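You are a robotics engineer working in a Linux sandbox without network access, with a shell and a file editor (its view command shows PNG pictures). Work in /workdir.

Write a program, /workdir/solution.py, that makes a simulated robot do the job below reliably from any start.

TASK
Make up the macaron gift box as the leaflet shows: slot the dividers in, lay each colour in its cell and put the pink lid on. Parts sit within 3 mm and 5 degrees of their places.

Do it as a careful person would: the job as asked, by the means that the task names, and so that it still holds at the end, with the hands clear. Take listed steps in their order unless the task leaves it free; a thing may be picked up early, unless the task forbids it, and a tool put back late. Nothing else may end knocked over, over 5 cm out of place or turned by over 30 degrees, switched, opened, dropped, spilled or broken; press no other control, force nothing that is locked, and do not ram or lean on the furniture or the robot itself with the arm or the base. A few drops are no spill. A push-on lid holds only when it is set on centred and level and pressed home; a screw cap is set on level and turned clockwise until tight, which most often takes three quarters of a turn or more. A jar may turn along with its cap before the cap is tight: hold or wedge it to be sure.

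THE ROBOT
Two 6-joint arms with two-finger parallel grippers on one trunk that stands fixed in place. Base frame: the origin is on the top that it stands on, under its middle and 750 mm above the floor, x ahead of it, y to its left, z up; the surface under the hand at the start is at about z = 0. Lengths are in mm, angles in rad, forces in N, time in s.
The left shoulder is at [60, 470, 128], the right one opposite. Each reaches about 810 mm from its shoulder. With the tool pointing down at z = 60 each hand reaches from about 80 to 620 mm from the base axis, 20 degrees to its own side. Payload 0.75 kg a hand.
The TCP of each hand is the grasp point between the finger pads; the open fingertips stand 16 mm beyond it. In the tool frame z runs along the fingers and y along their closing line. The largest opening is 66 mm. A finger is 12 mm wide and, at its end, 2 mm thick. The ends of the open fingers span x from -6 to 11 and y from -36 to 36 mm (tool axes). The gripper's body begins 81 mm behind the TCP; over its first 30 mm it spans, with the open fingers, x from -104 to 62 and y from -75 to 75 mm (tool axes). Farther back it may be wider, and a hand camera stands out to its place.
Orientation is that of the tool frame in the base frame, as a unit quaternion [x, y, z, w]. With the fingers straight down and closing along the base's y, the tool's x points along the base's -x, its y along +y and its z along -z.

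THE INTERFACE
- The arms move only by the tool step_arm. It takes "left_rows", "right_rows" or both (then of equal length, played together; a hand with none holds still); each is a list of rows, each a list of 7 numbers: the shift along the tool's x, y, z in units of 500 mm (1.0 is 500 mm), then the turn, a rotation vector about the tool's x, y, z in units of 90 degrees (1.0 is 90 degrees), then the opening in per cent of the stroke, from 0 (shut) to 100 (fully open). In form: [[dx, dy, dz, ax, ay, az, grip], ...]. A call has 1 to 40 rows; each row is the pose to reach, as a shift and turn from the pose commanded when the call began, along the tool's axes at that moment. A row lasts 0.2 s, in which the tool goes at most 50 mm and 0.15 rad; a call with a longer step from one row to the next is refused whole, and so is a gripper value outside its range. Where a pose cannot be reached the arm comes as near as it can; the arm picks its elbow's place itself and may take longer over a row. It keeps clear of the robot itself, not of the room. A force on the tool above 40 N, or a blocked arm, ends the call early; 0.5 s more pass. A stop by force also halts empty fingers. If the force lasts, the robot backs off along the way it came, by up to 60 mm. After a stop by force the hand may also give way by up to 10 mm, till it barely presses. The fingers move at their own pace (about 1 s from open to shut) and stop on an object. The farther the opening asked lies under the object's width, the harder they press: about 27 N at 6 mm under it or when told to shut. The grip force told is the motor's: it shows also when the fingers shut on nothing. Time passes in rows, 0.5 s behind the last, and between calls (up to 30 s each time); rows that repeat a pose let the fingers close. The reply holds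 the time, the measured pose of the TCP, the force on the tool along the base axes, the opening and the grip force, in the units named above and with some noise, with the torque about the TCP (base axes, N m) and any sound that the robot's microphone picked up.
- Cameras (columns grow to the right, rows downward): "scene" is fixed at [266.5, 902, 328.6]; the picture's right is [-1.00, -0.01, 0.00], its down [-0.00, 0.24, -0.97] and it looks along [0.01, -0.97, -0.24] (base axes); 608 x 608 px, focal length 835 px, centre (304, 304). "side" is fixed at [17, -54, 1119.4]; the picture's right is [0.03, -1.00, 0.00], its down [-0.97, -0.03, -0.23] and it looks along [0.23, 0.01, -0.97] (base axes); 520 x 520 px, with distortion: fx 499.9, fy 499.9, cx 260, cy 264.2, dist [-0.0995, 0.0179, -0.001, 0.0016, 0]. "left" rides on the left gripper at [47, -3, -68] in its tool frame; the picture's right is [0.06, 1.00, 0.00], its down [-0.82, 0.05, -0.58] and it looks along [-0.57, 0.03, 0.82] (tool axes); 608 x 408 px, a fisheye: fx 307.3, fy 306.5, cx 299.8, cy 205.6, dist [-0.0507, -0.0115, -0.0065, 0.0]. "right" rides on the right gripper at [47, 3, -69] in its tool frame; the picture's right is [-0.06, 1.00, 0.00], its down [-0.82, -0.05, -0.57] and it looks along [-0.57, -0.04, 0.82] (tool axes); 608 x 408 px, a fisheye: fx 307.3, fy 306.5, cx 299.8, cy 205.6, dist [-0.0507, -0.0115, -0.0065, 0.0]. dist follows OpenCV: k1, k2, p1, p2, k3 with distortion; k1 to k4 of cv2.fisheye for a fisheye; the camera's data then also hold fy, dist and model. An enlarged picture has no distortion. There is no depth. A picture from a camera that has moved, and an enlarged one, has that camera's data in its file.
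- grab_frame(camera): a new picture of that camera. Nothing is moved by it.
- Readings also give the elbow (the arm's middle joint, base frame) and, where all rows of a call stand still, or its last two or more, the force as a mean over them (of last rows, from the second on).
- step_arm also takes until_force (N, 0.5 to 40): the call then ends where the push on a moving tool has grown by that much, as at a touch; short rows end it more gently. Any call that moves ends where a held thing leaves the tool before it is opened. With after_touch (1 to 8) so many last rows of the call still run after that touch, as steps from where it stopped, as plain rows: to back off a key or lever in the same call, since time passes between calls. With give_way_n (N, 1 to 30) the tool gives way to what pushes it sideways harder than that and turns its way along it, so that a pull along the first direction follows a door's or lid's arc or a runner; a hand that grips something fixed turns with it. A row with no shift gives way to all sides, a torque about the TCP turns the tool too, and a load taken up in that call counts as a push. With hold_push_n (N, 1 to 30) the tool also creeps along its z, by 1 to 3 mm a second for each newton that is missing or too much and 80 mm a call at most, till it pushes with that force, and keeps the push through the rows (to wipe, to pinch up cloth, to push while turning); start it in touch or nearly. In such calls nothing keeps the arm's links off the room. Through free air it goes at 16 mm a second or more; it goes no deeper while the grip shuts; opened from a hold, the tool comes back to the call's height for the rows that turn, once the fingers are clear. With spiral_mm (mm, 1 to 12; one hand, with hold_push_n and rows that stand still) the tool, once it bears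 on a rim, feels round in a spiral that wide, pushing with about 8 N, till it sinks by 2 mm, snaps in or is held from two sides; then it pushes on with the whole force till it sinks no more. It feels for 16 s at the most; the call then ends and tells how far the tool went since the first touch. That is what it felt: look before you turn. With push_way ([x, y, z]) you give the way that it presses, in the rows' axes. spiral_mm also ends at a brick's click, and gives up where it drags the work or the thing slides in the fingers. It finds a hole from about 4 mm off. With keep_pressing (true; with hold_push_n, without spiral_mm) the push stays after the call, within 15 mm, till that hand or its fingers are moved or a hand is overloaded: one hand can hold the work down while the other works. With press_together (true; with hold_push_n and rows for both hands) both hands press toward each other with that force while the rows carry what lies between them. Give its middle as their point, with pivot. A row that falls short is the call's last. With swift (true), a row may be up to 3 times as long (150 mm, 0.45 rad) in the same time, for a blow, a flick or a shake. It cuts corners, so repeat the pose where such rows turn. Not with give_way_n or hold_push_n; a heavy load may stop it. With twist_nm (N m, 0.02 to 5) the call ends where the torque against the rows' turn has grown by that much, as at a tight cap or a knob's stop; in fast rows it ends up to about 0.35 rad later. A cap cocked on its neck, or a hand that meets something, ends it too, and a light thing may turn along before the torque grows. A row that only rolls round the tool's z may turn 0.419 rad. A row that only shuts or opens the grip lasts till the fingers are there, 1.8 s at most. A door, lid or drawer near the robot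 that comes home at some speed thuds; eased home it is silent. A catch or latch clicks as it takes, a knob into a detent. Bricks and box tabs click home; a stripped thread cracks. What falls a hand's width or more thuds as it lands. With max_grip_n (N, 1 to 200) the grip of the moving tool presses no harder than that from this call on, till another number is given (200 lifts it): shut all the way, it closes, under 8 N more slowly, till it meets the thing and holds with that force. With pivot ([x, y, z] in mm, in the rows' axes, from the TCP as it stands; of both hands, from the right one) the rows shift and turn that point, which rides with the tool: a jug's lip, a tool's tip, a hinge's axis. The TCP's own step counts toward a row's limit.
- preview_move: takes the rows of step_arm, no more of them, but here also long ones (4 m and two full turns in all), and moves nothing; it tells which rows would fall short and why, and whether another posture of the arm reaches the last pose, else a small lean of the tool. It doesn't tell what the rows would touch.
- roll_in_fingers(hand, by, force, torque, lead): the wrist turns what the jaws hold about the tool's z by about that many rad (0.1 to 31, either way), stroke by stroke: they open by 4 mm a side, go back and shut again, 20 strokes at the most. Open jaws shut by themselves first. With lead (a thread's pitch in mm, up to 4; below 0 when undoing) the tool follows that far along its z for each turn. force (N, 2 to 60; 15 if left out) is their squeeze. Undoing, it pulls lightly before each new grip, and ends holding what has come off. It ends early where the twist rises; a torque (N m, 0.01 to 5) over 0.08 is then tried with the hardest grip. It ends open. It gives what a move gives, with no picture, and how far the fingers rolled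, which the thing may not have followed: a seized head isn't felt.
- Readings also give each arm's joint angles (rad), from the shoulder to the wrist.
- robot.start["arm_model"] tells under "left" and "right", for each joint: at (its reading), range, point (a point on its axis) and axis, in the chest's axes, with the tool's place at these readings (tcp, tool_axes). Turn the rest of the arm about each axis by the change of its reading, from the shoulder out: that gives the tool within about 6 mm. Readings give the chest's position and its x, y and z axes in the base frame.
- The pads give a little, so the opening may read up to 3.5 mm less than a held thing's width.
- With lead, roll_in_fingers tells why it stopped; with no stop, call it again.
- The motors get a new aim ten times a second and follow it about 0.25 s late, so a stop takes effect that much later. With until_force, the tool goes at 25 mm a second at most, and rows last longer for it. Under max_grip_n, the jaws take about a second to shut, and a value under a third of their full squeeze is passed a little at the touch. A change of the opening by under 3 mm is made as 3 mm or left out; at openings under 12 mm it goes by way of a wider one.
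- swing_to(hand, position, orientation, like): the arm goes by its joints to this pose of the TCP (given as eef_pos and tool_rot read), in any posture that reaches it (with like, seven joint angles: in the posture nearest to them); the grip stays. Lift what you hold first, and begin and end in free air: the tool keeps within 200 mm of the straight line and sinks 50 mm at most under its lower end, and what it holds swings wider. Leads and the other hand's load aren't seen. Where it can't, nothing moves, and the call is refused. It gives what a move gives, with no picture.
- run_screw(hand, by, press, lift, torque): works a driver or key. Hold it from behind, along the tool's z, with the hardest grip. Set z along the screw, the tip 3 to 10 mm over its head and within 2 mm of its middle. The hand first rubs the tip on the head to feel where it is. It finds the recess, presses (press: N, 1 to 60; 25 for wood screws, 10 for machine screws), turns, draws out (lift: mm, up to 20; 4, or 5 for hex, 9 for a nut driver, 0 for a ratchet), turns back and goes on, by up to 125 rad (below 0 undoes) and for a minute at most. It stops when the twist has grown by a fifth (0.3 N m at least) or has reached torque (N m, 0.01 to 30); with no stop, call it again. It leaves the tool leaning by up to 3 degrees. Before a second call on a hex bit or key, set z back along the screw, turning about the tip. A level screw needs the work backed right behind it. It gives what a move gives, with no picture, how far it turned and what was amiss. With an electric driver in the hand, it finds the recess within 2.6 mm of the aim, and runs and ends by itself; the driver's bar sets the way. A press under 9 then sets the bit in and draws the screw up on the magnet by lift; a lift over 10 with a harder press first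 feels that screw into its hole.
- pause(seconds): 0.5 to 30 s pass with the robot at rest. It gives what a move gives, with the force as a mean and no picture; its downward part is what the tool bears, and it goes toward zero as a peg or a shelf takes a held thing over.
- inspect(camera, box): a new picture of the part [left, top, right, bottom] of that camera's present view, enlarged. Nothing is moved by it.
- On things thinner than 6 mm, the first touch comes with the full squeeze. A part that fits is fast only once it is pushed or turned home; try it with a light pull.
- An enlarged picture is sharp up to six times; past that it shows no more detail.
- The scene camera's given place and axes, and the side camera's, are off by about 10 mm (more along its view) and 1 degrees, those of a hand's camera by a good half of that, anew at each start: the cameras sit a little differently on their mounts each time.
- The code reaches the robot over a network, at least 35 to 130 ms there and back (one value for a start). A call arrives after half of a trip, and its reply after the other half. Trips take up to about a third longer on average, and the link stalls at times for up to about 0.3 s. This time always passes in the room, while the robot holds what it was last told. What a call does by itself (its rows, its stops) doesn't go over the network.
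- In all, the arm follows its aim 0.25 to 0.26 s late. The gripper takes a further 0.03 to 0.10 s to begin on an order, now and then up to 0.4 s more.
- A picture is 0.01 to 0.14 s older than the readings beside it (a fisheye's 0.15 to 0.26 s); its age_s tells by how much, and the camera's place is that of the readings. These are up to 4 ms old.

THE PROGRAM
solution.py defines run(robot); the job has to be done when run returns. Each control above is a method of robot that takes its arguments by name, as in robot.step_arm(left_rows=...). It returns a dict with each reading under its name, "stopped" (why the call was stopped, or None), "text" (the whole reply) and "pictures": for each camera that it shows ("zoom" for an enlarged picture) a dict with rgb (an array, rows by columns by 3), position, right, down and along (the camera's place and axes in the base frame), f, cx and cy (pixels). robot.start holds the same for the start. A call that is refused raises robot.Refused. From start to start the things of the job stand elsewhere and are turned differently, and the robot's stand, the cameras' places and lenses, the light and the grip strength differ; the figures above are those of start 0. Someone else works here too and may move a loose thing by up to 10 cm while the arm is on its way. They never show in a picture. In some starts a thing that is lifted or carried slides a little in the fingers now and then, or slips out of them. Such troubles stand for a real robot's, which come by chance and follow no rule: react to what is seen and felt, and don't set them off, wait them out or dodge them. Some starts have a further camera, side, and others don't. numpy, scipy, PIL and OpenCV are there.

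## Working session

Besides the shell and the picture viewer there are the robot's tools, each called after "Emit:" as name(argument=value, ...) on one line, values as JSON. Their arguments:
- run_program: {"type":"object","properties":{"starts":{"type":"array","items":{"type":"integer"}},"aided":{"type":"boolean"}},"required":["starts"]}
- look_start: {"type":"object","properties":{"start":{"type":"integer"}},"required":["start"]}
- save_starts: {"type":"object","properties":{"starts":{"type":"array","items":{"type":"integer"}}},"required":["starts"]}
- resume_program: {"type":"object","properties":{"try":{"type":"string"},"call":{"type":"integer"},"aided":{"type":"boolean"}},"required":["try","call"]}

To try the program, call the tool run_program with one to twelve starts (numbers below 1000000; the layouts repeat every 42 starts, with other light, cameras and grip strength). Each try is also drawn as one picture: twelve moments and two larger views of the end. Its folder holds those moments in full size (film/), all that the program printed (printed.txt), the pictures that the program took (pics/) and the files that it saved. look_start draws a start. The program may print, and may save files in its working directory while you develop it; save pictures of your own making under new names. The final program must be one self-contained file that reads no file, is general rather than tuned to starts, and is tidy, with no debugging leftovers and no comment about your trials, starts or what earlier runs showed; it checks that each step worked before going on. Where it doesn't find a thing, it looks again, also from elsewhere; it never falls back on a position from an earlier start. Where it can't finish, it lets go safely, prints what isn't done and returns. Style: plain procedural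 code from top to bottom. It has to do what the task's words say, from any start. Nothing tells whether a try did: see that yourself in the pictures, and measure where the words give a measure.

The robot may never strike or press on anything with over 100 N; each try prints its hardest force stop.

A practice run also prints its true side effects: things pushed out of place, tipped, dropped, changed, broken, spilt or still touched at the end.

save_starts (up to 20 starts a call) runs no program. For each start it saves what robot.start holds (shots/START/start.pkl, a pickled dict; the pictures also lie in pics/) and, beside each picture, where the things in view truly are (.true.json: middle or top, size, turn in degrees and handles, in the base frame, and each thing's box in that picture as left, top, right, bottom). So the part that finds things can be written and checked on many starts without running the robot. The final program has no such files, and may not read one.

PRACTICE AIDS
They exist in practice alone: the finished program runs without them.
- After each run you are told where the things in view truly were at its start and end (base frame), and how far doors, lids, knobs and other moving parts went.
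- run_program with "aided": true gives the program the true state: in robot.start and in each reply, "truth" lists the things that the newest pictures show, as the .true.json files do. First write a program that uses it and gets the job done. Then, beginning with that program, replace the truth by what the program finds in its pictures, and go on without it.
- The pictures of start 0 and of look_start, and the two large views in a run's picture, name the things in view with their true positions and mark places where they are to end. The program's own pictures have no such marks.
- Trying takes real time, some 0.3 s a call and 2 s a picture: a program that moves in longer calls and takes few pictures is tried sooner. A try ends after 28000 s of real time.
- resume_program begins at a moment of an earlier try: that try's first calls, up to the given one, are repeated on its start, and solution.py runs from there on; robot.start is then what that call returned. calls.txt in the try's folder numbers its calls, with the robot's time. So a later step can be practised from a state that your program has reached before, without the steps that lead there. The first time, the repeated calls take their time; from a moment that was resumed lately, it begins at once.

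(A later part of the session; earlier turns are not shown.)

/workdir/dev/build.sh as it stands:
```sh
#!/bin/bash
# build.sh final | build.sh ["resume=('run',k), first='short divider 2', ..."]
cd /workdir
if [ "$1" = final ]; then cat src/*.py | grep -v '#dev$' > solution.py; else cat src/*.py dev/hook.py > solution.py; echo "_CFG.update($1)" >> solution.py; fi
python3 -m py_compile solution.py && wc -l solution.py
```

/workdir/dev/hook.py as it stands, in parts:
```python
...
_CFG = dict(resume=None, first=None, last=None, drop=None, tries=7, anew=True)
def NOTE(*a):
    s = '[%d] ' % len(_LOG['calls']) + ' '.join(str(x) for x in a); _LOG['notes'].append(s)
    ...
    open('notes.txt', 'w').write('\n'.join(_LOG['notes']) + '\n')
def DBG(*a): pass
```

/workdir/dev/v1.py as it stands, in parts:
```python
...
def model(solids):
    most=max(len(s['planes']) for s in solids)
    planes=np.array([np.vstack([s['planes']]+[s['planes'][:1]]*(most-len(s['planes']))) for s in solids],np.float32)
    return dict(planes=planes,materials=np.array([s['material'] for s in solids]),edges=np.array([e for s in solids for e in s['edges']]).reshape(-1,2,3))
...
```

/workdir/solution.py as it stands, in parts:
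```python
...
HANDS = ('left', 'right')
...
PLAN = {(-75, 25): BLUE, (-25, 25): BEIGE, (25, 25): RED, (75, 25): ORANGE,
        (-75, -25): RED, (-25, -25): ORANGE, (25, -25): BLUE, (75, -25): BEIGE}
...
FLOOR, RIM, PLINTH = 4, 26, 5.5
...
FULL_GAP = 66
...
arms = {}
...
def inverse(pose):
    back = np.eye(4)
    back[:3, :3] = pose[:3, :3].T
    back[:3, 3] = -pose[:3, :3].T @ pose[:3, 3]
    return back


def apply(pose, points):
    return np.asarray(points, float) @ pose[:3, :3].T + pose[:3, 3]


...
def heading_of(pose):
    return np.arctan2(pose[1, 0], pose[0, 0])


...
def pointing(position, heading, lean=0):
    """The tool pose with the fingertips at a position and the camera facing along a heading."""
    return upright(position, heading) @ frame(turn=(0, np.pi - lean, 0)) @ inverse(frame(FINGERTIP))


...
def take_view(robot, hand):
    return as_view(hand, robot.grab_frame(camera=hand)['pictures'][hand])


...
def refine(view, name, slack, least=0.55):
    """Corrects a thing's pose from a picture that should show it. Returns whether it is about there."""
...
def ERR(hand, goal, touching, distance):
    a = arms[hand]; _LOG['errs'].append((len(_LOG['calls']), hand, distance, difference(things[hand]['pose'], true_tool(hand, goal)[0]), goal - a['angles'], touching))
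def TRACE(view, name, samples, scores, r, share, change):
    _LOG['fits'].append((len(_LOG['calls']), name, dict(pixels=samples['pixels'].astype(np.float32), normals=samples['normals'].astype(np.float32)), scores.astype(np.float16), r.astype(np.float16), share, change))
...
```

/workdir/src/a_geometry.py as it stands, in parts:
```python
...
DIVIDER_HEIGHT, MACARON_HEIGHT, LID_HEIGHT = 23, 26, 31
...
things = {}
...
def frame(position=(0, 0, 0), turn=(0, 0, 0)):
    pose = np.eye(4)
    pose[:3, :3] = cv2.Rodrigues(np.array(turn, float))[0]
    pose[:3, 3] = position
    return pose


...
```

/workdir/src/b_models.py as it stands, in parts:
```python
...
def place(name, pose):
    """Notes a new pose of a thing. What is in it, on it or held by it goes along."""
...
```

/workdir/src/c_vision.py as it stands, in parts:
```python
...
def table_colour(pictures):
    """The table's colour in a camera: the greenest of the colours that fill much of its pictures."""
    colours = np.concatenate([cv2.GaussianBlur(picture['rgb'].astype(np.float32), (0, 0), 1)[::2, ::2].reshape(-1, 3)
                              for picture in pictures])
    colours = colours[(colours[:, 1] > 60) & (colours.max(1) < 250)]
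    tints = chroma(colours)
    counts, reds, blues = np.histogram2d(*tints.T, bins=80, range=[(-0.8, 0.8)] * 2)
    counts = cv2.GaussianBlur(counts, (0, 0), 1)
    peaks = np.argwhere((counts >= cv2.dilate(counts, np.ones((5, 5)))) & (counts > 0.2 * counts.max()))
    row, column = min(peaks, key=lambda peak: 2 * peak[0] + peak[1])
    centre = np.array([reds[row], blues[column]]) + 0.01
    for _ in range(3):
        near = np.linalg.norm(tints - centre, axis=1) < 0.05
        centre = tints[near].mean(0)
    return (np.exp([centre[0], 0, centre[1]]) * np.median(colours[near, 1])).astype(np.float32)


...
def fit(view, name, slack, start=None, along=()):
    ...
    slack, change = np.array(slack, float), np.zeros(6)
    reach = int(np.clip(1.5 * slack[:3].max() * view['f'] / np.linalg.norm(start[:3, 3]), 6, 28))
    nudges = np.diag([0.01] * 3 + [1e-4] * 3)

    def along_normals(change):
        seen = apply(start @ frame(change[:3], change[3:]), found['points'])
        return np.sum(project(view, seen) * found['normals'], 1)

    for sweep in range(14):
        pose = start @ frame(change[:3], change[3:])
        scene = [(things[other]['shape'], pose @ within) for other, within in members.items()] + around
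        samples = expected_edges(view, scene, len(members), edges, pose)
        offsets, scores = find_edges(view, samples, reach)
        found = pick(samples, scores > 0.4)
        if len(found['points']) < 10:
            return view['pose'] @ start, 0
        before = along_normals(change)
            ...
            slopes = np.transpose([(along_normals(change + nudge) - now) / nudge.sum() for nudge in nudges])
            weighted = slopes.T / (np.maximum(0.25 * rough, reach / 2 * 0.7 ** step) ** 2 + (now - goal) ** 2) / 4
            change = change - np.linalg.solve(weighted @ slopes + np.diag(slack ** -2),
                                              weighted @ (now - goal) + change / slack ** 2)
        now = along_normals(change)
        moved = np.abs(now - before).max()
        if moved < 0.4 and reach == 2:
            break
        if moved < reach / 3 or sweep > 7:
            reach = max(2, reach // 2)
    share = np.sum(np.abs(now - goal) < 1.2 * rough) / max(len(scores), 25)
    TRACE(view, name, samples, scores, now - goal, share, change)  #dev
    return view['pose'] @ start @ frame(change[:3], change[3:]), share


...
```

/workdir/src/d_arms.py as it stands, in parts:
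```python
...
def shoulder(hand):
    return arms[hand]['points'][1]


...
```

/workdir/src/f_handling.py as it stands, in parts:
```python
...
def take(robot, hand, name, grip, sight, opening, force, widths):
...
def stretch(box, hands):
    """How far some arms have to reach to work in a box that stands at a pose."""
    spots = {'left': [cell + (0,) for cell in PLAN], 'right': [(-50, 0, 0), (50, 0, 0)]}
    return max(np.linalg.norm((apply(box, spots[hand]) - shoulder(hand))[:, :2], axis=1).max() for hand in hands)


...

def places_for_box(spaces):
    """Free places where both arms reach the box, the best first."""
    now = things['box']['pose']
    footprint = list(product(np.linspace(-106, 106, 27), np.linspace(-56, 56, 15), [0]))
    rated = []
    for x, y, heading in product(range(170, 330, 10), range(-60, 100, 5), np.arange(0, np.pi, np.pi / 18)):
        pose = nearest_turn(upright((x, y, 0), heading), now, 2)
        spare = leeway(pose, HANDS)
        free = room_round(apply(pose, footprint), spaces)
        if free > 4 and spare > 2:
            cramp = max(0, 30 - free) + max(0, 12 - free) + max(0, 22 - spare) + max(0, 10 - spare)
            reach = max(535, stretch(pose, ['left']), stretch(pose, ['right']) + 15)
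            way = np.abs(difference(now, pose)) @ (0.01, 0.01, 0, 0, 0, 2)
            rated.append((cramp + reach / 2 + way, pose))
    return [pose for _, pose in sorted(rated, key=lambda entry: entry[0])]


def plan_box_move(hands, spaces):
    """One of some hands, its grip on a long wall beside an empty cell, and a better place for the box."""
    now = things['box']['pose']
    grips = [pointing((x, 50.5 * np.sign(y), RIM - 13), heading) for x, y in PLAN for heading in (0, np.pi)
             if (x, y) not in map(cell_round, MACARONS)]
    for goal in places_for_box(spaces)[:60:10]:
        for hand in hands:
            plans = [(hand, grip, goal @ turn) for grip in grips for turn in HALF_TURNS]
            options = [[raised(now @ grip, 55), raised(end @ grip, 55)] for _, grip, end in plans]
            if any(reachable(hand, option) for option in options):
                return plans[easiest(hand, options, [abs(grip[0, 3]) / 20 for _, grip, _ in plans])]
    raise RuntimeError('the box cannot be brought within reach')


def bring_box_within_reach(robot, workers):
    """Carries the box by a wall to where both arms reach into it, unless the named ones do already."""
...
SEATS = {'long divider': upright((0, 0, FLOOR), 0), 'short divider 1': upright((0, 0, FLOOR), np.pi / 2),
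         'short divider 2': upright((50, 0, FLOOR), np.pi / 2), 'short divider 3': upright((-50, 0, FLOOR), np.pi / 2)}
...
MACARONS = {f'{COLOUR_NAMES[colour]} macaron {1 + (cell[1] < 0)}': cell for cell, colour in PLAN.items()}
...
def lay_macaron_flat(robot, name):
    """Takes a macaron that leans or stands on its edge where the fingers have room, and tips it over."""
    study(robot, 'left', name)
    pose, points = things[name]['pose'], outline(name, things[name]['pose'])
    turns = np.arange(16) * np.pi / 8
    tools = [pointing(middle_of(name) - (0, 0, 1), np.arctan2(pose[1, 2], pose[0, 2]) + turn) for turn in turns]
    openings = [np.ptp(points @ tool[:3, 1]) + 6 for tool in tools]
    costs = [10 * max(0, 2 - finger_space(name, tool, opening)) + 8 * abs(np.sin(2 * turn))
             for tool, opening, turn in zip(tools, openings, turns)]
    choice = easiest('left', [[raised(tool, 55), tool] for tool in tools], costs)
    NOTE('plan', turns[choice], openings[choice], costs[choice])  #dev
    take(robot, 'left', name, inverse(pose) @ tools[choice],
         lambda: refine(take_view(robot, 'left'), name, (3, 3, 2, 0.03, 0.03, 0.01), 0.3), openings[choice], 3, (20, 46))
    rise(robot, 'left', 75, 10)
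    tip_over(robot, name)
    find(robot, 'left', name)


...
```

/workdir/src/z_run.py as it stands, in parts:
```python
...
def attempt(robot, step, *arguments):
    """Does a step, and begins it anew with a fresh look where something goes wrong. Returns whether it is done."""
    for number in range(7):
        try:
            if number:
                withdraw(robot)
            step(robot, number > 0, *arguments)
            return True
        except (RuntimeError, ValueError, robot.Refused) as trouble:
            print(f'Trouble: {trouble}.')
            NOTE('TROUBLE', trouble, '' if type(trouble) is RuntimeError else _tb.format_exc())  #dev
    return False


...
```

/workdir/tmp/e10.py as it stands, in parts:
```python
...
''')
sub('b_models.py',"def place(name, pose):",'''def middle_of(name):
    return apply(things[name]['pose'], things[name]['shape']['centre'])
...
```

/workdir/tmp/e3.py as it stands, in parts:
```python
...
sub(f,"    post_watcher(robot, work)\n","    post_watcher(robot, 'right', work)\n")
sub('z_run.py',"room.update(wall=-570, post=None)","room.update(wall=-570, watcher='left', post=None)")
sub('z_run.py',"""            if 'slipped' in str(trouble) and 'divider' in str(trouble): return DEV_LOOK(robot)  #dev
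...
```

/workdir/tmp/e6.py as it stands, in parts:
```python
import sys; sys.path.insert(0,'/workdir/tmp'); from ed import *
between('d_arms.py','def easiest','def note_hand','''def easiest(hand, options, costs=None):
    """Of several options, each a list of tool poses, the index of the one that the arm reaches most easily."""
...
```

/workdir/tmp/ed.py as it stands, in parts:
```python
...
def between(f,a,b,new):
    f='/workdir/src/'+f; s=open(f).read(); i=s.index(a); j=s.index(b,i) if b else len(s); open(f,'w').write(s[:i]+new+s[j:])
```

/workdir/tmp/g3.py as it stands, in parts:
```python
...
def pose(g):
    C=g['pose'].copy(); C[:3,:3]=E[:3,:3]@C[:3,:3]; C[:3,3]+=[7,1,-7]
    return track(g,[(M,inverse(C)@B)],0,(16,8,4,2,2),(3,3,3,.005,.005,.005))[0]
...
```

View /workdir/tmp/a.png

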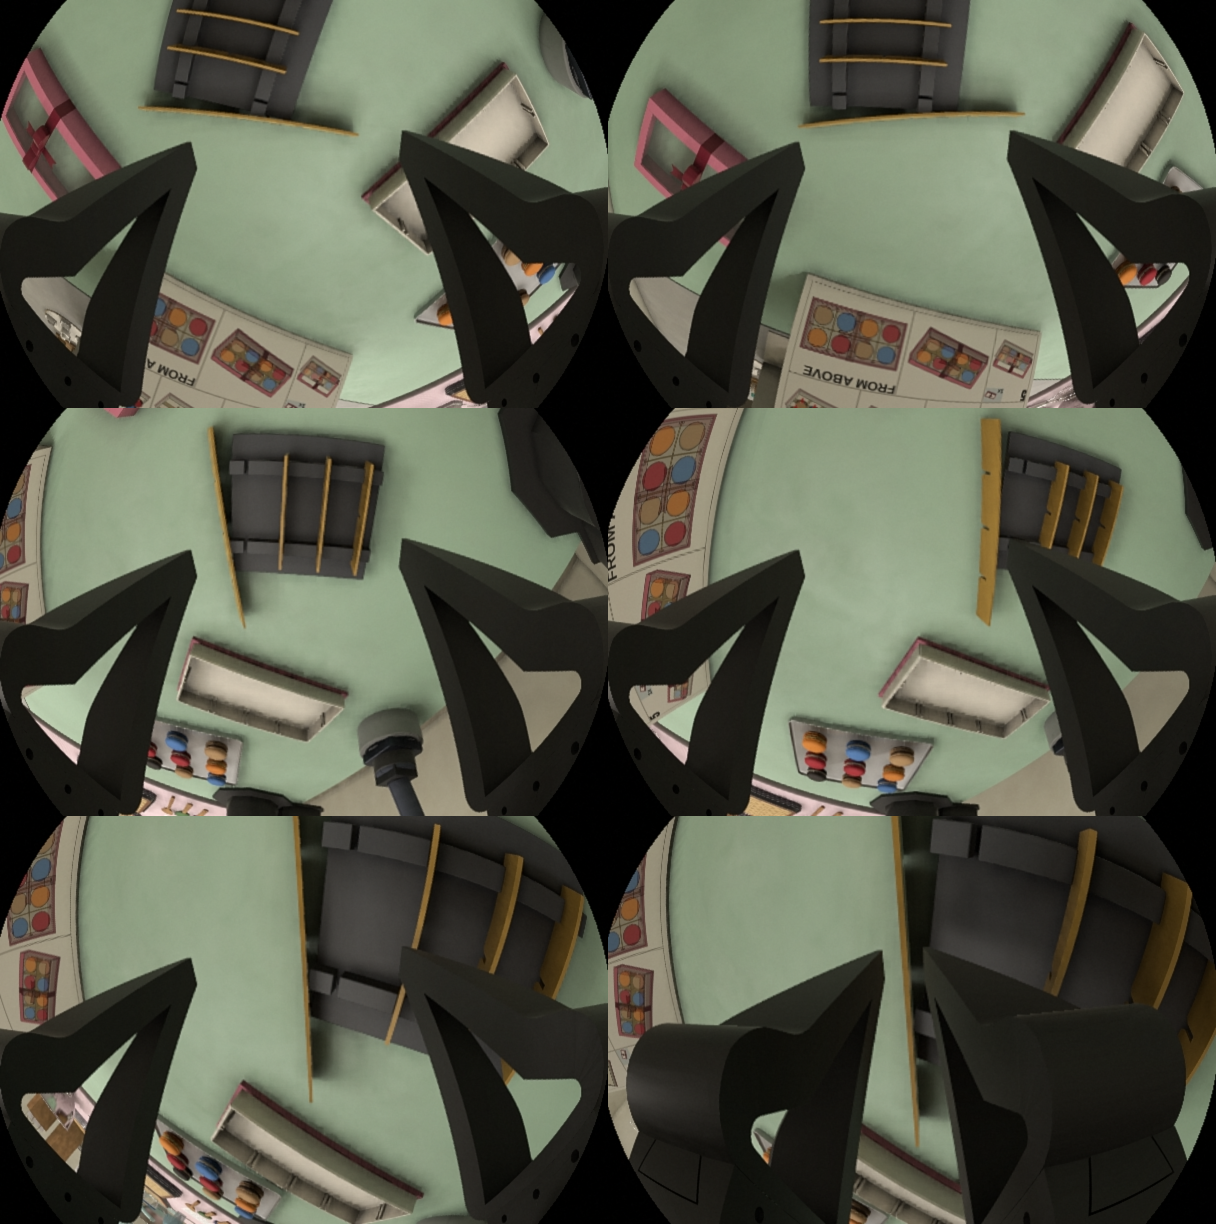

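```bash
cd /workdir; for r in 016 017 018 020 021 025; do grep -H -E "TROUBLE" runs/${r}_*/notes.txt | cut -c6-150; done; python3 - <<'E'
s=open('/workdir/dev/hook.py').read()
s=s.replace("def DBG(*a): pass","""def DBG(*a): pass
_study, _FLIPPED = study, set()
def study(robot, hand, name):
    _study(robot, hand, name)
    if _CFG.get('flip') and name in SEATS and name not in _FLIPPED and things[name]['pose'][2, 2] > .6:
        _FLIPPED.add(name); place(name, things[name]['pose'] @ frame((0, 0, DIVIDER_HEIGHT), (np.pi, 0, 0))); NOTE('PRACTICE FLIP', name)""")
open('/workdir/dev/hook.py','w').write(s)
E
dev/build.sh "last='short divider 2', tries=5, flip=True, drop=dict(names=['divider'], range=[(15,70),(70,300)], p=1), seed=6"
```

```text
017_start4/notes.txt:[90] TROUBLE the long divider is out of reach
017_start4/notes.txt:[96] TROUBLE the long divider is out of reach
017_start4/notes.txt:[102] TROUBLE the long divider is out of reach
017_start4/notes.txt:[108] TROUBLE the long divider is out of reach
017_start4/notes.txt:[114] TROUBLE the long divider is out of reach
017_start4/notes.txt:[120] TROUBLE the long divider is out of reach
017_start5/notes.txt:[166] TROUBLE the short divider 3 is out of reach
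017_start5/notes.txt:[172] TROUBLE the short divider 3 is out of reach
017_start5/notes.txt:[178] TROUBLE the short divider 3 is out of reach
017_start5/notes.txt:[184] TROUBLE the short divider 3 is out of reach
017_start5/notes.txt:[190] TROUBLE the short divider 3 is out of reach
017_start5/notes.txt:[196] TROUBLE the short divider 3 is out of reach
017_start6/notes.txt:[434] TROUBLE the lid does not sit on the box
017_start7/notes.txt:[122] TROUBLE the box is still out of reach
017_start7/notes.txt:[145] TROUBLE the box is still out of reach
017_start7/notes.txt:[168] TROUBLE the box is still out of reach
017_start7/notes.txt:[192] TROUBLE the box is still out of reach
017_start7/notes.txt:[215] TROUBLE the box is still out of reach
017_start7/notes.txt:[239] TROUBLE the box is still out of reach
018_start15/notes.txt:[177] TROUBLE the fingers did not get down to the short divider 3
018_start15/notes.txt:[190] TROUBLE the fingers did not get down to the short divider 3
018_start15/notes.txt:[203] TROUBLE the fingers did not get down to the short divider 3
018_start15/notes.txt:[216] TROUBLE the fingers did not get down to the short divider 3
018_start15/notes.txt:[229] TROUBLE the fingers did not get down to the short divider 3
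018_start15/notes.txt:[242] TROUBLE the fingers did not get down to the short divider 3
018_start25/notes.txt:[362] TROUBLE the beige macaron 2 is no longer where it was
018_start27/notes.txt:[254] TROUBLE the red macaron 1 slipped out of the fingers
018_start27/notes.txt:[316] TROUBLE the orange macaron 1 is not where it should be
018_start27/notes.txt:[350] TROUBLE the orange macaron 2 slipped out of the fingers
018_start27/notes.txt:[396] TROUBLE the blue macaron 2 slipped out of the fingers
018_start5/notes.txt:[58] TROUBLE the box does not stay in its place
018_start5/notes.txt:[289] TROUBLE the red macaron 1 is not where it should be
018_start5/notes.txt:[298] TROUBLE the red macaron 1 is not where it should be
018_start5/notes.txt:[300] TROUBLE the red macaron 1 slipped out of the fingers
018_start5/notes.txt:[332] TROUBLE the red macaron 1 is not where it should be
018_start5/notes.txt:[422] TROUBLE the orange macaron 2 is not where it should be
018_start5/notes.txt:[440] TROUBLE the blue macaron 2 is not to be seen
018_start5/notes.txt:[453] TROUBLE the blue macaron 2 is not to be seen
018_start5/notes.txt:[542] TROUBLE the lid is not to be seen on the box
018_start7/notes.txt:[176] TROUBLE the box is out of reach
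020_start10/notes.txt:[341] TROUBLE the beige macaron 1 is not in the middle of its cell 
020_start10/notes.txt:[355] TROUBLE the red macaron 1 is no longer where it was 
020_start15/notes.txt:[181] TROUBLE the fingers did not get down to the short divider 3 
020_start27/notes.txt:[54] TROUBLE the box is no longer where it was 
020_start27/notes.txt:[460] TROUBLE the lid slipped out of the fingers 
021_start13/notes.txt:[53] TROUBLE the box is no longer where it was 
021_start20/notes.txt:[60] TROUBLE the box slipped out of the fingers 
021_start20/notes.txt:[84] TROUBLE the box has moved 
021_start20/notes.txt:[98] TROUBLE the box is no longer where it was 
021_start21/notes.txt:[148] TROUBLE the short divider 2 slipped out of the fingers 
025_start22/notes.txt:[194] TROUBLE the short divider 3 slipped out of the fingers 
025_start23/notes.txt:[53] TROUBLE the box is no longer where it was 
025_start24/notes.txt:[148] TROUBLE the short divider 2 slipped out of the fingers 
025_start29/notes.txt:[226] TROUBLE the short divider 3 is not to be seen in the fingers 
025_start29/notes.txt:[401] TROUBLE the blue macaron 2 is no longer where it was 
025_start30/notes.txt:[421] TROUBLE the lid is no longer where it was 
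025_start31/notes.txt:[236] TROUBLE the beige macaron 1 is no longer where it was 
1908 solution.py
```

Emit:
run_program(starts=[51,52,53])

```text
start 51: the program ran to its end; ended at 982 s after 453 calls; force stops 0; side effects: none; picture: runs/030_start51/film.png
truly, at the start (base frame, mm): gift box middle [168.0, -48.0, 13.0], turned 94.0 degrees; long divider middle [243.0, -294.0, 20.0], turned -109.0 degrees; short divider middle [152.0, -263.0, 20.0], turned -109.0 degrees; short divider middle [182.0, -273.0, 20.0], turned -109.0 degrees; short divider middle [213.0, -284.0, 20.0], turned -109.0 degrees; red macaron middle [254.0, 247.0, 17.0], turned -73.0 degrees; orange macaron middle [346.0, 199.0, 17.0], turned -36.0 degrees; blue macaron middle [163.0, 295.0, 17.0], turned 1.0 degrees; beige macaron middle [206.0, 155.0, 17.0], turned 38.0 degrees; blue macaron middle [276.0, 177.0, 17.0], turned -62.0 degrees; beige macaron middle [232.0, 317.0, 17.0], turned -25.0 degrees; red macaron middle [324.0, 269.0, 17.0], turned 12.0 degrees; orange macaron middle [184.0, 225.0, 17.0], turned 49.0 degrees; gift box lid middle [408.0, -180.0, 26.0], turned -95.0 degrees; square tray middle [254.0, 247.0, 6.0], turned -73.0 degrees; black macaron middle [302.0, 338.0, 17.0], turned -73.0 degrees
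truly, at the end (base frame, mm): gift box middle [231.0, 22.0, 13.0], turned -179.0 degrees; long divider middle [231.0, 22.0, 16.0], turned -179.0 degrees; short divider middle [153.0, -263.0, 20.0], turned -109.0 degrees; short divider middle [281.0, 22.0, 16.0], turned -89.0 degrees; short divider middle [231.0, 21.0, 16.0], turned -89.0 degrees; red macaron middle [254.0, 247.0, 17.0], turned -73.0 degrees; orange macaron middle [346.0, 199.0, 17.0], turned -36.0 degrees; blue macaron middle [163.0, 295.0, 17.0], turned 1.0 degrees; beige macaron middle [206.0, 155.0, 17.0], turned 38.0 degrees; blue macaron middle [276.0, 177.0, 17.0], turned -62.0 degrees; beige macaron middle [232.0, 317.0, 17.0], turned -25.0 degrees; red macaron middle [324.0, 269.0, 17.0], turned 12.0 degrees; orange macaron middle [184.0, 225.0, 17.0], turned 49.0 degrees; gift box lid middle [408.0, -180.0, 26.0], turned -95.0 degrees; black macaron middle [302.0, 338.0, 17.0], turned -73.0 degrees; divider rack middle [198.0, -278.0, 8.0], turned -109.0 degrees
Trouble: the long divider slipped out of the fingers.
Trouble: the short divider 1 slipped out of the fingers.
Trouble: the short divider 2 slipped out of the fingers.
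The gift box is made up.

start 52: the program ran to its end; ended at 806 s after 387 calls; force stops 0; side effects: none; picture: runs/030_start52/film.png
truly, at the start (base frame, mm): gift box middle [183.0, -11.0, 13.0], turned -43.0 degrees; long divider middle [277.0, -256.0, 20.0], turned -94.0 degrees; short divider middle [181.0, -249.0, 20.0], turned -94.0 degrees; short divider middle [213.0, -251.0, 20.0], turned -94.0 degrees; short divider middle [245.0, -254.0, 20.0], turned -94.0 degrees; red macaron middle [270.0, 267.0, 17.0], turned -91.0 degrees; orange macaron middle [341.0, 193.0, 17.0], turned -54.0 degrees; blue macaron middle [198.0, 342.0, 17.0], turned -17.0 degrees; beige macaron middle [195.0, 196.0, 17.0], turned 20.0 degrees; blue macaron middle [268.0, 194.0, 17.0], turned -80.0 degrees; beige macaron middle [271.0, 340.0, 17.0], turned -43.0 degrees; red macaron middle [343.0, 266.0, 17.0], turned -6.0 degrees; orange macaron middle [197.0, 269.0, 17.0], turned 31.0 degrees; gift box lid middle [519.0, -309.0, 26.0], turned -95.0 degrees; leaflet middle [603.0, 54.0, 133.0], turned -95.0 degrees; black macaron middle [344.0, 339.0, 17.0], turned -91.0 degrees
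truly, at the end (base frame, mm): gift box middle [218.0, 19.0, 13.0], turned 2.0 degrees; long divider middle [218.0, 18.0, 16.0], turned -178.0 degrees; short divider middle [183.0, -249.0, 20.0], turned -95.0 degrees; short divider middle [268.0, 20.0, 16.0], turned -88.0 degrees; short divider middle [218.0, 18.0, 16.0], turned 92.0 degrees; red macaron middle [270.0, 267.0, 17.0], turned -91.0 degrees; orange macaron middle [341.0, 193.0, 17.0], turned -54.0 degrees; blue macaron middle [198.0, 342.0, 17.0], turned -17.0 degrees; beige macaron middle [195.0, 196.0, 17.0], turned 20.0 degrees; blue macaron middle [268.0, 194.0, 17.0], turned -80.0 degrees; beige macaron middle [271.0, 340.0, 17.0], turned -43.0 degrees; red macaron middle [343.0, 266.0, 17.0], turned -6.0 degrees; orange macaron middle [197.0, 269.0, 17.0], turned 31.0 degrees; gift box lid middle [519.0, -309.0, 26.0], turned -95.0 degrees; black macaron middle [344.0, 339.0, 17.0], turned -91.0 degrees; square tray middle [270.0, 267.0, 6.0], turned -91.0 degrees
Trouble: the long divider slipped out of the fingers.
Trouble: the short divider 1 slipped out of the fingers.
Trouble: the short divider 1 slipped out of the fingers.
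Trouble: the short divider 2 slipped out of the fingers.
The gift box is made up.

start 53: the program ran to its end; ended at 836 s after 407 calls; force stops 0; side effects: none; picture: runs/030_start53/film.png
truly, at the start (base frame, mm): gift box middle [321.0, -34.0, 13.0], turned 19.0 degrees; long divider middle [227.0, -303.0, 20.0], turned -108.0 degrees; short divider middle [135.0, -273.0, 20.0], turned -108.0 degrees; short divider middle [166.0, -283.0, 20.0], turned -108.0 degrees; short divider middle [196.0, -293.0, 20.0], turned -108.0 degrees; red macaron middle [276.0, 241.0, 17.0], turned -108.0 degrees; orange macaron middle [323.0, 149.0, 17.0], turned -71.0 degrees; blue macaron middle [228.0, 332.0, 17.0], turned -34.0 degrees; beige macaron middle [184.0, 193.0, 17.0], turned 3.0 degrees; blue macaron middle [253.0, 171.0, 17.0], turned -97.0 degrees; beige macaron middle [298.0, 310.0, 17.0], turned -60.0 degrees; red macaron middle [345.0, 218.0, 17.0], turned -23.0 degrees; orange macaron middle [206.0, 263.0, 17.0], turned 14.0 degrees; gift box lid middle [438.0, -292.0, 26.0], turned -158.0 degrees; leaflet middle [567.0, 54.0, 133.0], turned -91.0 degrees; square tray middle [276.0, 241.0, 6.0], turned -108.0 degrees
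truly, at the end (base frame, mm): gift box middle [218.0, 26.0, 13.0], turned 1.0 degrees; long divider middle [218.0, 26.0, 16.0], turned -179.0 degrees; short divider middle [136.0, -273.0, 20.0], turned -108.0 degrees; short divider middle [268.0, 27.0, 16.0], turned -90.0 degrees; short divider middle [218.0, 26.0, 16.0], turned -89.0 degrees; red macaron middle [276.0, 241.0, 17.0], turned -108.0 degrees; orange macaron middle [323.0, 149.0, 17.0], turned -71.0 degrees; blue macaron middle [228.0, 332.0, 17.0], turned -34.0 degrees; beige macaron middle [184.0, 193.0, 17.0], turned 3.0 degrees; blue macaron middle [253.0, 171.0, 17.0], turned -97.0 degrees; beige macaron middle [298.0, 310.0, 17.0], turned -60.0 degrees; red macaron middle [345.0, 218.0, 17.0], turned -23.0 degrees; orange macaron middle [206.0, 263.0, 17.0], turned 14.0 degrees; gift box lid middle [438.0, -292.0, 26.0], turned -158.0 degrees; black macaron middle [367.0, 288.0, 17.0], turned -108.0 degrees; divider rack middle [182.0, -288.0, 8.0], turned -108.0 degrees
Trouble: the long divider slipped out of the fingers.
Trouble: the short divider 1 slipped out of the fingers.
Trouble: the short divider 2 slipped out of the fingers.
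The gift box is made up.
```

```bash
cd /workdir; for s in 51 52 53; do echo == $s; grep -E "PRACTICE|TROUBLE|fallen|plan|tip over|take|again|cut" runs/030_start$s/notes.txt | cut -c1-140; done
```

```text
== 51
[58] take box 2.1 [-0.36 -0.27  0.28]
[80] take long divider 0.9 [0.99 0.26 1.23]
[81] PRACTICE DROP long divider
[82] cut short right the held thing left the tool 
[82] TROUBLE the long divider slipped out of the fingers 
[89] fallen 1 long divider 0.98 [ 238.16 -291.22   18.92] [0.01 0.01 1.  ] 71.0
[95] fallen 3 long divider 0.99 [ 238.59 -288.96   19.93] [-0.01 -0.01  1.  ] 71.0
[95] PRACTICE FLIP long divider
[95] plan 2 0.95
[104] take long divider 0.9 [-0.56  0.37 -1.07]
[112] tip over long divider [ 196.06 -135.74   26.87] [ 0.02  0.52 -0.85]
[121] fallen 1 long divider 0.99 [ 206.84 -127.38    1.91] [-0.    1.    0.07] 27.0
[127] fallen 3 long divider 0.98 [ 207.81 -127.05    1.92] [0.01 1.   0.01] 27.0
[127] plan 36 1.15
[138] take long divider 22.5 [-0.07  0.31  3.3 ]
[159] take long divider 0.9 [-1.2   0.93  2.57]
[183] again [21.64  9.77]
[214] take short divider 1 0.9 [ 0.27 -0.1   0.93]
[216] PRACTICE DROP short divider 1
[217] cut short right the held thing left the tool 
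[217] TROUBLE the short divider 1 slipped out of the fingers 
[223] fallen 1 short divider 1 0.97 [ 211.96 -162.57   11.52] [-0.    0.01  1.  ] 78.0
[229] fallen 3 short divider 1 0.99 [ 212.67 -159.98   12.52] [-0.02 -0.01  1.  ] 78.0
[229] PRACTICE FLIP short divider 1
[229] plan 2 0.95
[240] take short divider 1 0.9 [-0.48 -0.72 -0.08]
[248] tip over short divider 1 [ 192.81 -137.53   26.63] [ 0.   -0.52 -0.85]
[257] fallen 1 short divider 1 1.0 [ 209.21 -143.89    1.91] [ 0.    1.   -0.06] 169.0
[263] fallen 3 short divider 1 0.96 [ 210.25 -144.48    1.58] [-0.01  1.   -0.01] 169.0
[263] plan 12 1.15
[274] take short divider 1 22.5 [-0.25 -1.3   3.11]
[293] take short divider 1 0.9 [-0.67  0.13  0.31]
[336] take short divider 2 1.2 [-0.94 -0.71 -1.58]
[338] PRACTICE DROP short divider 2
[339] cut short right the held thing left the tool 
[339] TROUBLE the short divider 2 slipped out of the fingers 
[346] fallen 1 short divider 2 0.98 [ 220.65 -144.52   11.69] [0.   0.01 1.  ] 79.0
[352] fallen 3 short divider 2 0.99 [ 221.63 -142.64   12.  ] [-0.01 -0.01  1.  ] 79.0
[352] PRACTICE FLIP short divider 2
[352] plan 2 0.95
[361] take short divider 2 0.9 [1.96 0.46 1.16]
[369] tip over short divider 2 [ 171.1  -137.18   27.6 ] [-0.    0.52 -0.85]
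[378] fallen 1 short divider 2 1.0 [ 183.22 -124.91    1.73] [0.   1.   0.06] 33.0
[384] fallen 3 short divider 2 0.98 [ 184.21 -124.42    1.62] [0.01 1.   0.  ] 33.0
[384] plan 12 1.15
[399] take short divider 2 22.5 [-0.79 -0.06  3.34]
[418] take short divider 2 1.2 [0.22 0.19 0.93]
== 52
[58] take box 1.9 [ 0.15 -0.97  0.18]
[80] take long divider 0.8 [-0.41  0.07 -0.2 ]
[82] PRACTICE DROP long divider
[83] cut short right the held thing left the tool 
[83] TROUBLE the long divider slipped out of the fingers 
[90] fallen 1 long divider 0.96 [ 281.52 -186.8    14.08] [-0.12  0.99 -0.09] 109.0
[96] fallen 3 long divider 0.94 [ 280.95 -186.03   13.97] [-0.12  0.99 -0.08] 109.0
[96] plan 36 1.15
[106] take long divider 22.4 [1.02 0.85 2.44]
[126] take long divider 0.8 [1.05 0.3  1.36]
[168] take short divider 1 0.8 [0.69 0.55 0.35]
[170] PRACTICE DROP short divider 1
[171] cut short right the held thing left the tool 
[171] TROUBLE the short divider 1 slipped out of the fingers 
[179] fallen 1 short divider 1 0.95 [ 254.88 -227.55   15.98] [ 0.14  0.99 -0.01] 76.0
[185] fallen 3 short divider 1 0.93 [ 254.77 -225.47   17.32] [ 0.14  0.99 -0.01] 76.0
[185] plan 12 1.15
[197] take short divider 1 22.6 [-2.15  1.01  0.19]
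[217] take short divider 1 1.1 [-0.49  0.37 -0.01]
[223] cut short left stopped in row 12 (left hand): the held thing left the tool; the commanded pose is now the measured one 
[223] TROUBLE the short divider 1 slipped out of the fingers 
[226] fallen 1 short divider 1 0.96 [254.67 -90.61   1.7 ] [ 0.01  1.   -0.04] 157.0
[232] fallen 3 short divider 1 0.88 [256.47 -90.51   2.05] [-0.02  1.   -0.03] 156.0
[232] plan 12 1.15
[247] take short divider 1 22.4 [-1.64  2.05  3.34]
[264] take short divider 1 1.1 [-1.08  0.97  0.4 ]
[304] take short divider 2 0.8 [ 0.58 -0.18  1.27]
[306] PRACTICE DROP short divider 2
[307] cut short right the held thing left the tool 
[307] TROUBLE the short divider 2 slipped out of the fingers 
[314] fallen 1 short divider 2 0.92 [ 206.21 -220.53   17.78] [-0. -1. -0.] 93.0
[320] fallen 3 short divider 2 0.91 [ 206.68 -219.91   18.86] [-0.02 -1.    0.  ] 93.0
[320] plan 12 1.55
[333] take short divider 2 22.6 [-1.15 -0.34 -1.08]
[352] take short divider 2 1.1 [-0.92 -0.59  0.97]
== 53
[58] take box 1.9 [0.04 0.37 0.11]
[81] take long divider 0.7 [-0.57 -0.32 -1.18]
[83] PRACTICE DROP long divider
[84] cut short right the held thing left the tool 
[84] TROUBLE the long divider slipped out of the fingers 
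[91] fallen 1 long divider 0.92 [ 239.38 -158.85   12.58] [0.01 0.01 1.  ] 122.0
[97] fallen 3 long divider 1.0 [ 238.2  -158.41   11.62] [ 0.   -0.01  1.  ] 122.0
[97] PRACTICE FLIP long divider
[97] plan 2 0.95
[106] take long divider 0.7 [-0.49 -0.41 -0.25]
[114] tip over long divider [ 162.92 -137.3    26.31] [ 0.   -0.52 -0.85]
[123] fallen 1 long divider 1.0 [ 180.41 -145.1     2.59] [-0.01  1.   -0.07] 166.0
[129] fallen 3 long divider 0.97 [ 181.2  -145.05    2.75] [-0.01  1.   -0.03] 166.0
[129] plan 36 1.15
[139] take long divider 22.3 [0.03 1.61 3.24]
[159] take long divider 0.7 [-0.75 -0.06  1.97]
[204] take short divider 1 0.7 [-0.03  0.35  0.96]
[206] PRACTICE DROP short divider 1
[207] cut short right the held thing left the tool 
[207] TROUBLE the short divider 1 slipped out of the fingers 
[215] fallen 1 short divider 1 0.95 [ 188.38 -292.36   17.47] [ 0.01 -1.    0.03] 72.0
[221] fallen 3 short divider 1 0.96 [ 187.6  -291.25   17.19] [-0.01 -1.   -0.  ] 71.0
[221] plan 12 31.656034085486816
[231] take short divider 1 22.3 [2.   1.48 2.51]
[251] take short divider 1 0.7 [-0.12 -0.24  0.5 ]
[294] take short divider 2 0.7 [1.66 0.49 1.09]
[296] PRACTICE DROP short divider 2
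[297] cut short right the held thing left the tool 
[297] TROUBLE the short divider 2 slipped out of the fingers 
[303] fallen 1 short divider 2 1.01 [ 219.85 -132.99   11.68] [-0.  0.  1.] 81.0
[309] fallen 3 short divider 2 1.01 [ 217.99 -131.68   12.33] [-0.02 -0.01  1.  ] 81.0
[309] PRACTICE FLIP short divider 2
[309] plan 2 0.95
[318] take short divider 2 0.7 [0.65 0.13 0.2 ]
[326] tip over short divider 2 [ 163.68 -138.28   27.75] [ 0.01 -0.52 -0.85]
[335] fallen 1 short divider 2 1.0 [ 181.12 -145.74    1.87] [ 0.    1.   -0.07] 171.0
[341] fallen 3 short divider 2 0.96 [ 182.55 -145.62    2.06] [-0.02  1.   -0.02] 171.0
[341] plan 12 1.15
[352] take short divider 2 22.3 [-0.61  0.36  2.89]
[372] take short divider 2 0.7 [ 0.15 -0.54  0.62]
```

```bash
cd /workdir; grep -H -E "MOVED|box move|the box has moved" runs/02[0-9]_*/notes.txt runs/030*/notes.txt runs/018*/notes.txt | grep -v "^.*\[4[0-9]\] box move\|\[5[0-3]\] box move" | cut -c6-150; dev/build.sh final; awk 'length>120{print FILENAME": "FNR": "length}' solution.py; python3 -m pyflakes solution.py 2>&1 | head
```

```text
020_start27/notes.txt:[54] MOVED box [ -5.42 -25.03  -1.95] 0.75
020_start27/notes.txt:[60] MOVED box [ 43.86 -64.63   0.99] 0.95
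020_start27/notes.txt:[66] box move right [ 308.88 -134.12    0.99] [210.  10.   0.] 0.0 534.5232361647153
021_start13/notes.txt:[51] MOVED box [-19.6    2.38   0.24] 1.0
021_start13/notes.txt:[53] MOVED box [-70.28  10.02   0.66] 1.0
021_start13/notes.txt:[66] box move left [277.02  59.77   0.19] [210.  10.   0.] 180.0 534.6073418874829
021_start17/notes.txt:[86] box move left [202.25   2.44  -0.61] [210.  10.   0.] 0.0 534.5652813267992
021_start20/notes.txt:[65] MOVED box [  8.86 -19.29   1.18] 0.71
021_start20/notes.txt:[84] MOVED box [20.75  2.38 -0.36] 0.97
021_start20/notes.txt:[84] TROUBLE the box has moved 
021_start20/notes.txt:[95] box move left [243.37 -11.09  -0.09] [210.  10.   0.] 0.0 534.782217355813
021_start20/notes.txt:[98] MOVED box [ 23.49 -38.77  -0.9 ] 1.0
021_start20/notes.txt:[103] MOVED box [ 22.36 -37.09   0.33] 0.98
021_start20/notes.txt:[110] box move left [289.22 -86.95   0.33] [210.  10.   0.] 0.0 534.782217355813
024_start4/notes.txt:[52] MOVED box [-6.47 39.76 -0.38] 1.0
024_start4/notes.txt:[57] MOVED box [-2.86 12.99  0.08] 1.0
024_start4/notes.txt:[63] box move right [259.2  -23.7    0.08] [210.  10.   0.] 0.0 534.5652813267992
025_start23/notes.txt:[53] MOVED box [40.05 49.48 -0.03] 0.93
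025_start23/notes.txt:[65] box move left [316.35  10.08  -0.06] [210.  10.   0.] 0.0 534.7401331488035
025_start29/notes.txt:[176] box move right [205.2  -41.     1.44] [210. -20.   0.] -165.0 545.081014618914
025_start30/notes.txt:[421] MOVED lid [ 10.12 -98.55  -0.35] 0.85
018_start5/notes.txt:[52] MOVED box [-25.73 -11.1   -0.32]
018_start5/notes.txt:[54] MOVED box [-103.74  -25.08   -1.81]
018_start5/notes.txt:[58] MOVED box [51.65  0.16  0.8 ]
018_start5/notes.txt:[67] box move right [235.34 -59.42   0.8 ] [210.  10.   0.] -180.0 534.8308517653035
1789 solution.py
solution.py: 186: 123
solution.py: 478: 121
solution.py: 1247: 124
solution.py: 1349: 123
solution.py: 1611: 121
python3.13: No module named pyflakes
```

```bash
cd /workdir; for n in 186 478 1247 1349 1611; do sed -n ${n}p solution.py; done; grep -n "leeway\|stretch(\|bring_box_within_reach" src/*.py; awk 'length>119' solution.py | wc -l
```

```text
    knuckle = [(x, side * y, z) for x, y, z in ((-26, 7, -55), (18, 7, -55), (15, 36, -30), (18, 46, -55), (-26, 46, -55))]
    arms[hand] = dict(axes=axes / np.linalg.norm(axes, axis=1)[:, None], points=chest + np.array(model['point'])[joints],
    posts = [pointing(apply(aim, (-distance, 0, 90)), heading_of(aim), 0.3) for aim in aims for distance in (240, 280, 320)]
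    return seat @ frame((inboard - half - 0.5, 0, RIM - FLOOR + height), (0, -slope / (2 * half), 0)) @ frame((half, 0, 0))
         lambda: refine(take_view(robot, 'left'), name, (3, 3, 2, 0.03, 0.03, 0.01), 0.3), openings[choice], 3, (20, 46))
src/f_handling.py:197:def stretch(box, hands):
src/f_handling.py:203:def leeway(box, hands):
src/f_handling.py:206:    return min(562 - stretch(box, hands), nearest - 112)
src/f_handling.py:216:        spare = leeway(pose, HANDS)
src/f_handling.py:220:            reach = max(535, stretch(pose, ['left']), stretch(pose, ['right']) + 15)
src/f_handling.py:240:def bring_box_within_reach(robot, workers):
src/f_handling.py:242:    if leeway(things['box']['pose'], workers) > 0:
src/f_handling.py:248:    NOTE('box move', hand, things['box']['pose'][:3, 3], goal[:3, 3], np.degrees(heading_of(goal)).round(), stretch(goal, HANDS))  #dev
src/f_handling.py:256:    require(leeway(things['box']['pose'], workers) > 0, 'the box is still out of reach')
src/f_handling.py:426:    bring_box_within_reach(robot, HANDS)
src/f_handling.py:572:    bring_box_within_reach(robot, ['left'])
9
```

```bash
cd /workdir; python3 - <<'E'
import sys; sys.path.insert(0,'tmp'); from ed import *
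sub('b_models.py',"""    knuckle = [(x, side * y, z) for x, y, z in ((-26, 7, -55), (18, 7, -55), (15, 36, -30), (18, 46, -55), (-26, 46, -55))]
""","""    knuckle = [(x, side * y, -55) for x in (-26, 18) for y in (7, 46)] + [(15, side * 36, -30)]
""")
sub('d_arms.py',"""    arms[hand] = dict(axes=axes / np.linalg.norm(axes, axis=1)[:, None], points=chest + np.array(model['point'])[joints],
                      first_angles=angles, first_tool=tool, limits=np.array(model['range'])[joints],
                      mount=mount, errors=np.zeros(16), angles=angles, command=None, moves=10, opening=FULL_GAP,
                      load=None, gap=robot.start[hand + '_finger_gap'], white=np.ones(3, np.float32), balks=[])
""","""    arms[hand] = dict(axes=axes / np.linalg.norm(axes, axis=1)[:, None], limits=np.array(model['range'])[joints],
                      points=chest + np.array(model['point'])[joints], first_angles=angles, first_tool=tool,
                      mount=mount, errors=np.zeros(16), angles=angles, moves=10, opening=FULL_GAP, load=None,
                      gap=robot.start[hand + '_finger_gap'], white=np.ones(3, np.float32), balks=[])
""")
sub('f_handling.py',"""    posts = [pointing(apply(aim, (-distance, 0, 90)), heading_of(aim), 0.3) for aim in aims for distance in (240, 280, 320)]
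""","""    posts = [pointing(apply(aim, (-back, 0, 90)), heading_of(aim), 0.3) for aim in aims for back in (240, 280, 320)]
""")
sub('f_handling.py',"""    return seat @ frame((inboard - half - 0.5, 0, RIM - FLOOR + height), (0, -slope / (2 * half), 0)) @ frame((half, 0, 0))
""","""    near_end = frame((inboard - half - 0.5, 0, RIM - FLOOR + height), (0, -slope / (2 * half), 0))
    return seat @ near_end @ frame((half, 0, 0))
""")
sub('f_handling.py',"""    take(robot, 'left', name, inverse(pose) @ tools[choice],
         lambda: refine(take_view(robot, 'left'), name, (3, 3, 2, 0.03, 0.03, 0.01), 0.3), openings[choice], 3, (20, 46))
""","""    take(robot, 'left', name, inverse(pose) @ tools[choice],
         lambda: refine(take_view(robot, 'left'), name, (3, 3, 2, 0.03, 0.03, 0.01), 0.3),
         openings[choice], 3, (20, 46))
""")
between('f_handling.py','def stretch(box, hands):','def places_for_box','''def stretch(box, hand):
    """How far an arm has to reach for its remaining work in a box that stands at a pose."""
    aside = 50 if any(things[name]['on'] != 'box' for name in SEATS) else 0
    spots = [cell + (0,) for cell in PLAN] if hand == 'left' else [(-aside, 0, 0), (aside, 0, 0)]
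    return np.linalg.norm((apply(box, spots) - shoulder(hand))[:, :2], axis=1).max()


def leeway(box):
    """How far a box may shift and still be within the reach of both arms, with room for the hands by the trunk."""
    nearest = np.linalg.norm(apply(box, [cell + (0,) for cell in PLAN])[:, :2], axis=1).min()
    return min(562 - max(stretch(box, hand) for hand in HANDS), nearest - 112)


def empty_cells():
    return [cell for cell in PLAN if cell not in map(cell_round, MACARONS)]


''')
sub('f_handling.py',"spare = leeway(pose, HANDS)","spare = leeway(pose)")
sub('f_handling.py',"stretch(pose, ['left']), stretch(pose, ['right']) + 15)","stretch(pose, 'left'), stretch(pose, 'right') + 15)")
sub('f_handling.py',"""for x, y in PLAN for heading in (0, np.pi)
             if (x, y) not in map(cell_round, MACARONS)]
""","""for x, y in empty_cells() for heading in (0, np.pi)]
""")
sub('f_handling.py','''def bring_box_within_reach(robot, workers):
    """Carries the box by a wall to where both arms reach into it, unless the named ones do already."""
    if leeway(things['box']['pose'], workers) > 0:
''','''def bring_box_within_reach(robot):
    """Carries the box by a wall to where both arms reach into it, unless they do already or it is full."""
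    if leeway(things['box']['pose']) > 0 or not empty_cells():
''')
sub('f_handling.py',"stretch(goal, HANDS))  #dev","leeway(goal))  #dev")
sub('f_handling.py',"leeway(things['box']['pose'], workers) > 0, 'the box is still","leeway(things['box']['pose']) > 0, 'the box is still")
sub('f_handling.py',"bring_box_within_reach(robot, HANDS)","bring_box_within_reach(robot)")
sub('f_handling.py',"bring_box_within_reach(robot, ['left'])","bring_box_within_reach(robot)")
sub('z_run.py',"except (RuntimeError, ValueError, robot.Refused) as trouble:","except (RuntimeError, ValueError, IndexError, cv2.error, robot.Refused) as trouble:")
E
dev/build.sh final; awk 'length>120{print FILENAME": "FNR": "length}' solution.py
python3 - <<'E'
import ast,re
s=open('/workdir/solution.py').read(); t=ast.parse(s)
names=[n.name for n in t.body if isinstance(n,ast.FunctionDef)]+[x.id for n in t.body if isinstance(n,ast.Assign) for tg in n.targets for x in ast.walk(tg) if isinstance(x,ast.Name)]
print([n for n in names if len(re.findall(r'\b'+n+r'\b',s))<2])
print(len(names), [n for n in set(names) if names.count(n)>1])
for f in t.body:
    if isinstance(f,ast.FunctionDef):
        st={x.id for x in ast.walk(f) if isinstance(x,ast.Name) and isinstance(x.ctx,ast.Store)}|{a.arg for a in f.args.args}
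        ld={x.id for x in ast.walk(f) if isinstance(x,ast.Name) and isinstance(x.ctx,ast.Load)}
        u=st-ld-{'_'}
        if u: print(f.name,'unused',u)
        sh=st&set(names)
        if sh: print(f.name,'shadows',sh)
print(re.findall(r'\n\n\n\n',s), re.findall(r'NOTE|DBG|TRACE|ERR\(',s))
E
dev/build.sh ""
```

```text
1795 solution.py
['run']
193 []
table_colour shadows {'peaks'}
fit shadows {'sweep'}
leave unused {'anew'}
[] []
1914 solution.py
```

```bash
cd /workdir; python3 - <<'E'
import sys; sys.path.insert(0,'tmp'); from ed import *
sub('c_vision.py',"    peaks = np.argwhere(","    summits = np.argwhere(")
sub('c_vision.py',"min(peaks, key=lambda peak: 2 * peak[0] + peak[1])","min(summits, key=lambda summit: 2 * summit[0] + summit[1])")
sub('c_vision.py',"for sweep in range(14):","for repeat in range(14):")
sub('c_vision.py',"or sweep > 7:","or repeat > 7:")
E
dev/build.sh ""; cp -r src old/src_031
```

```text
1914 solution.py
```

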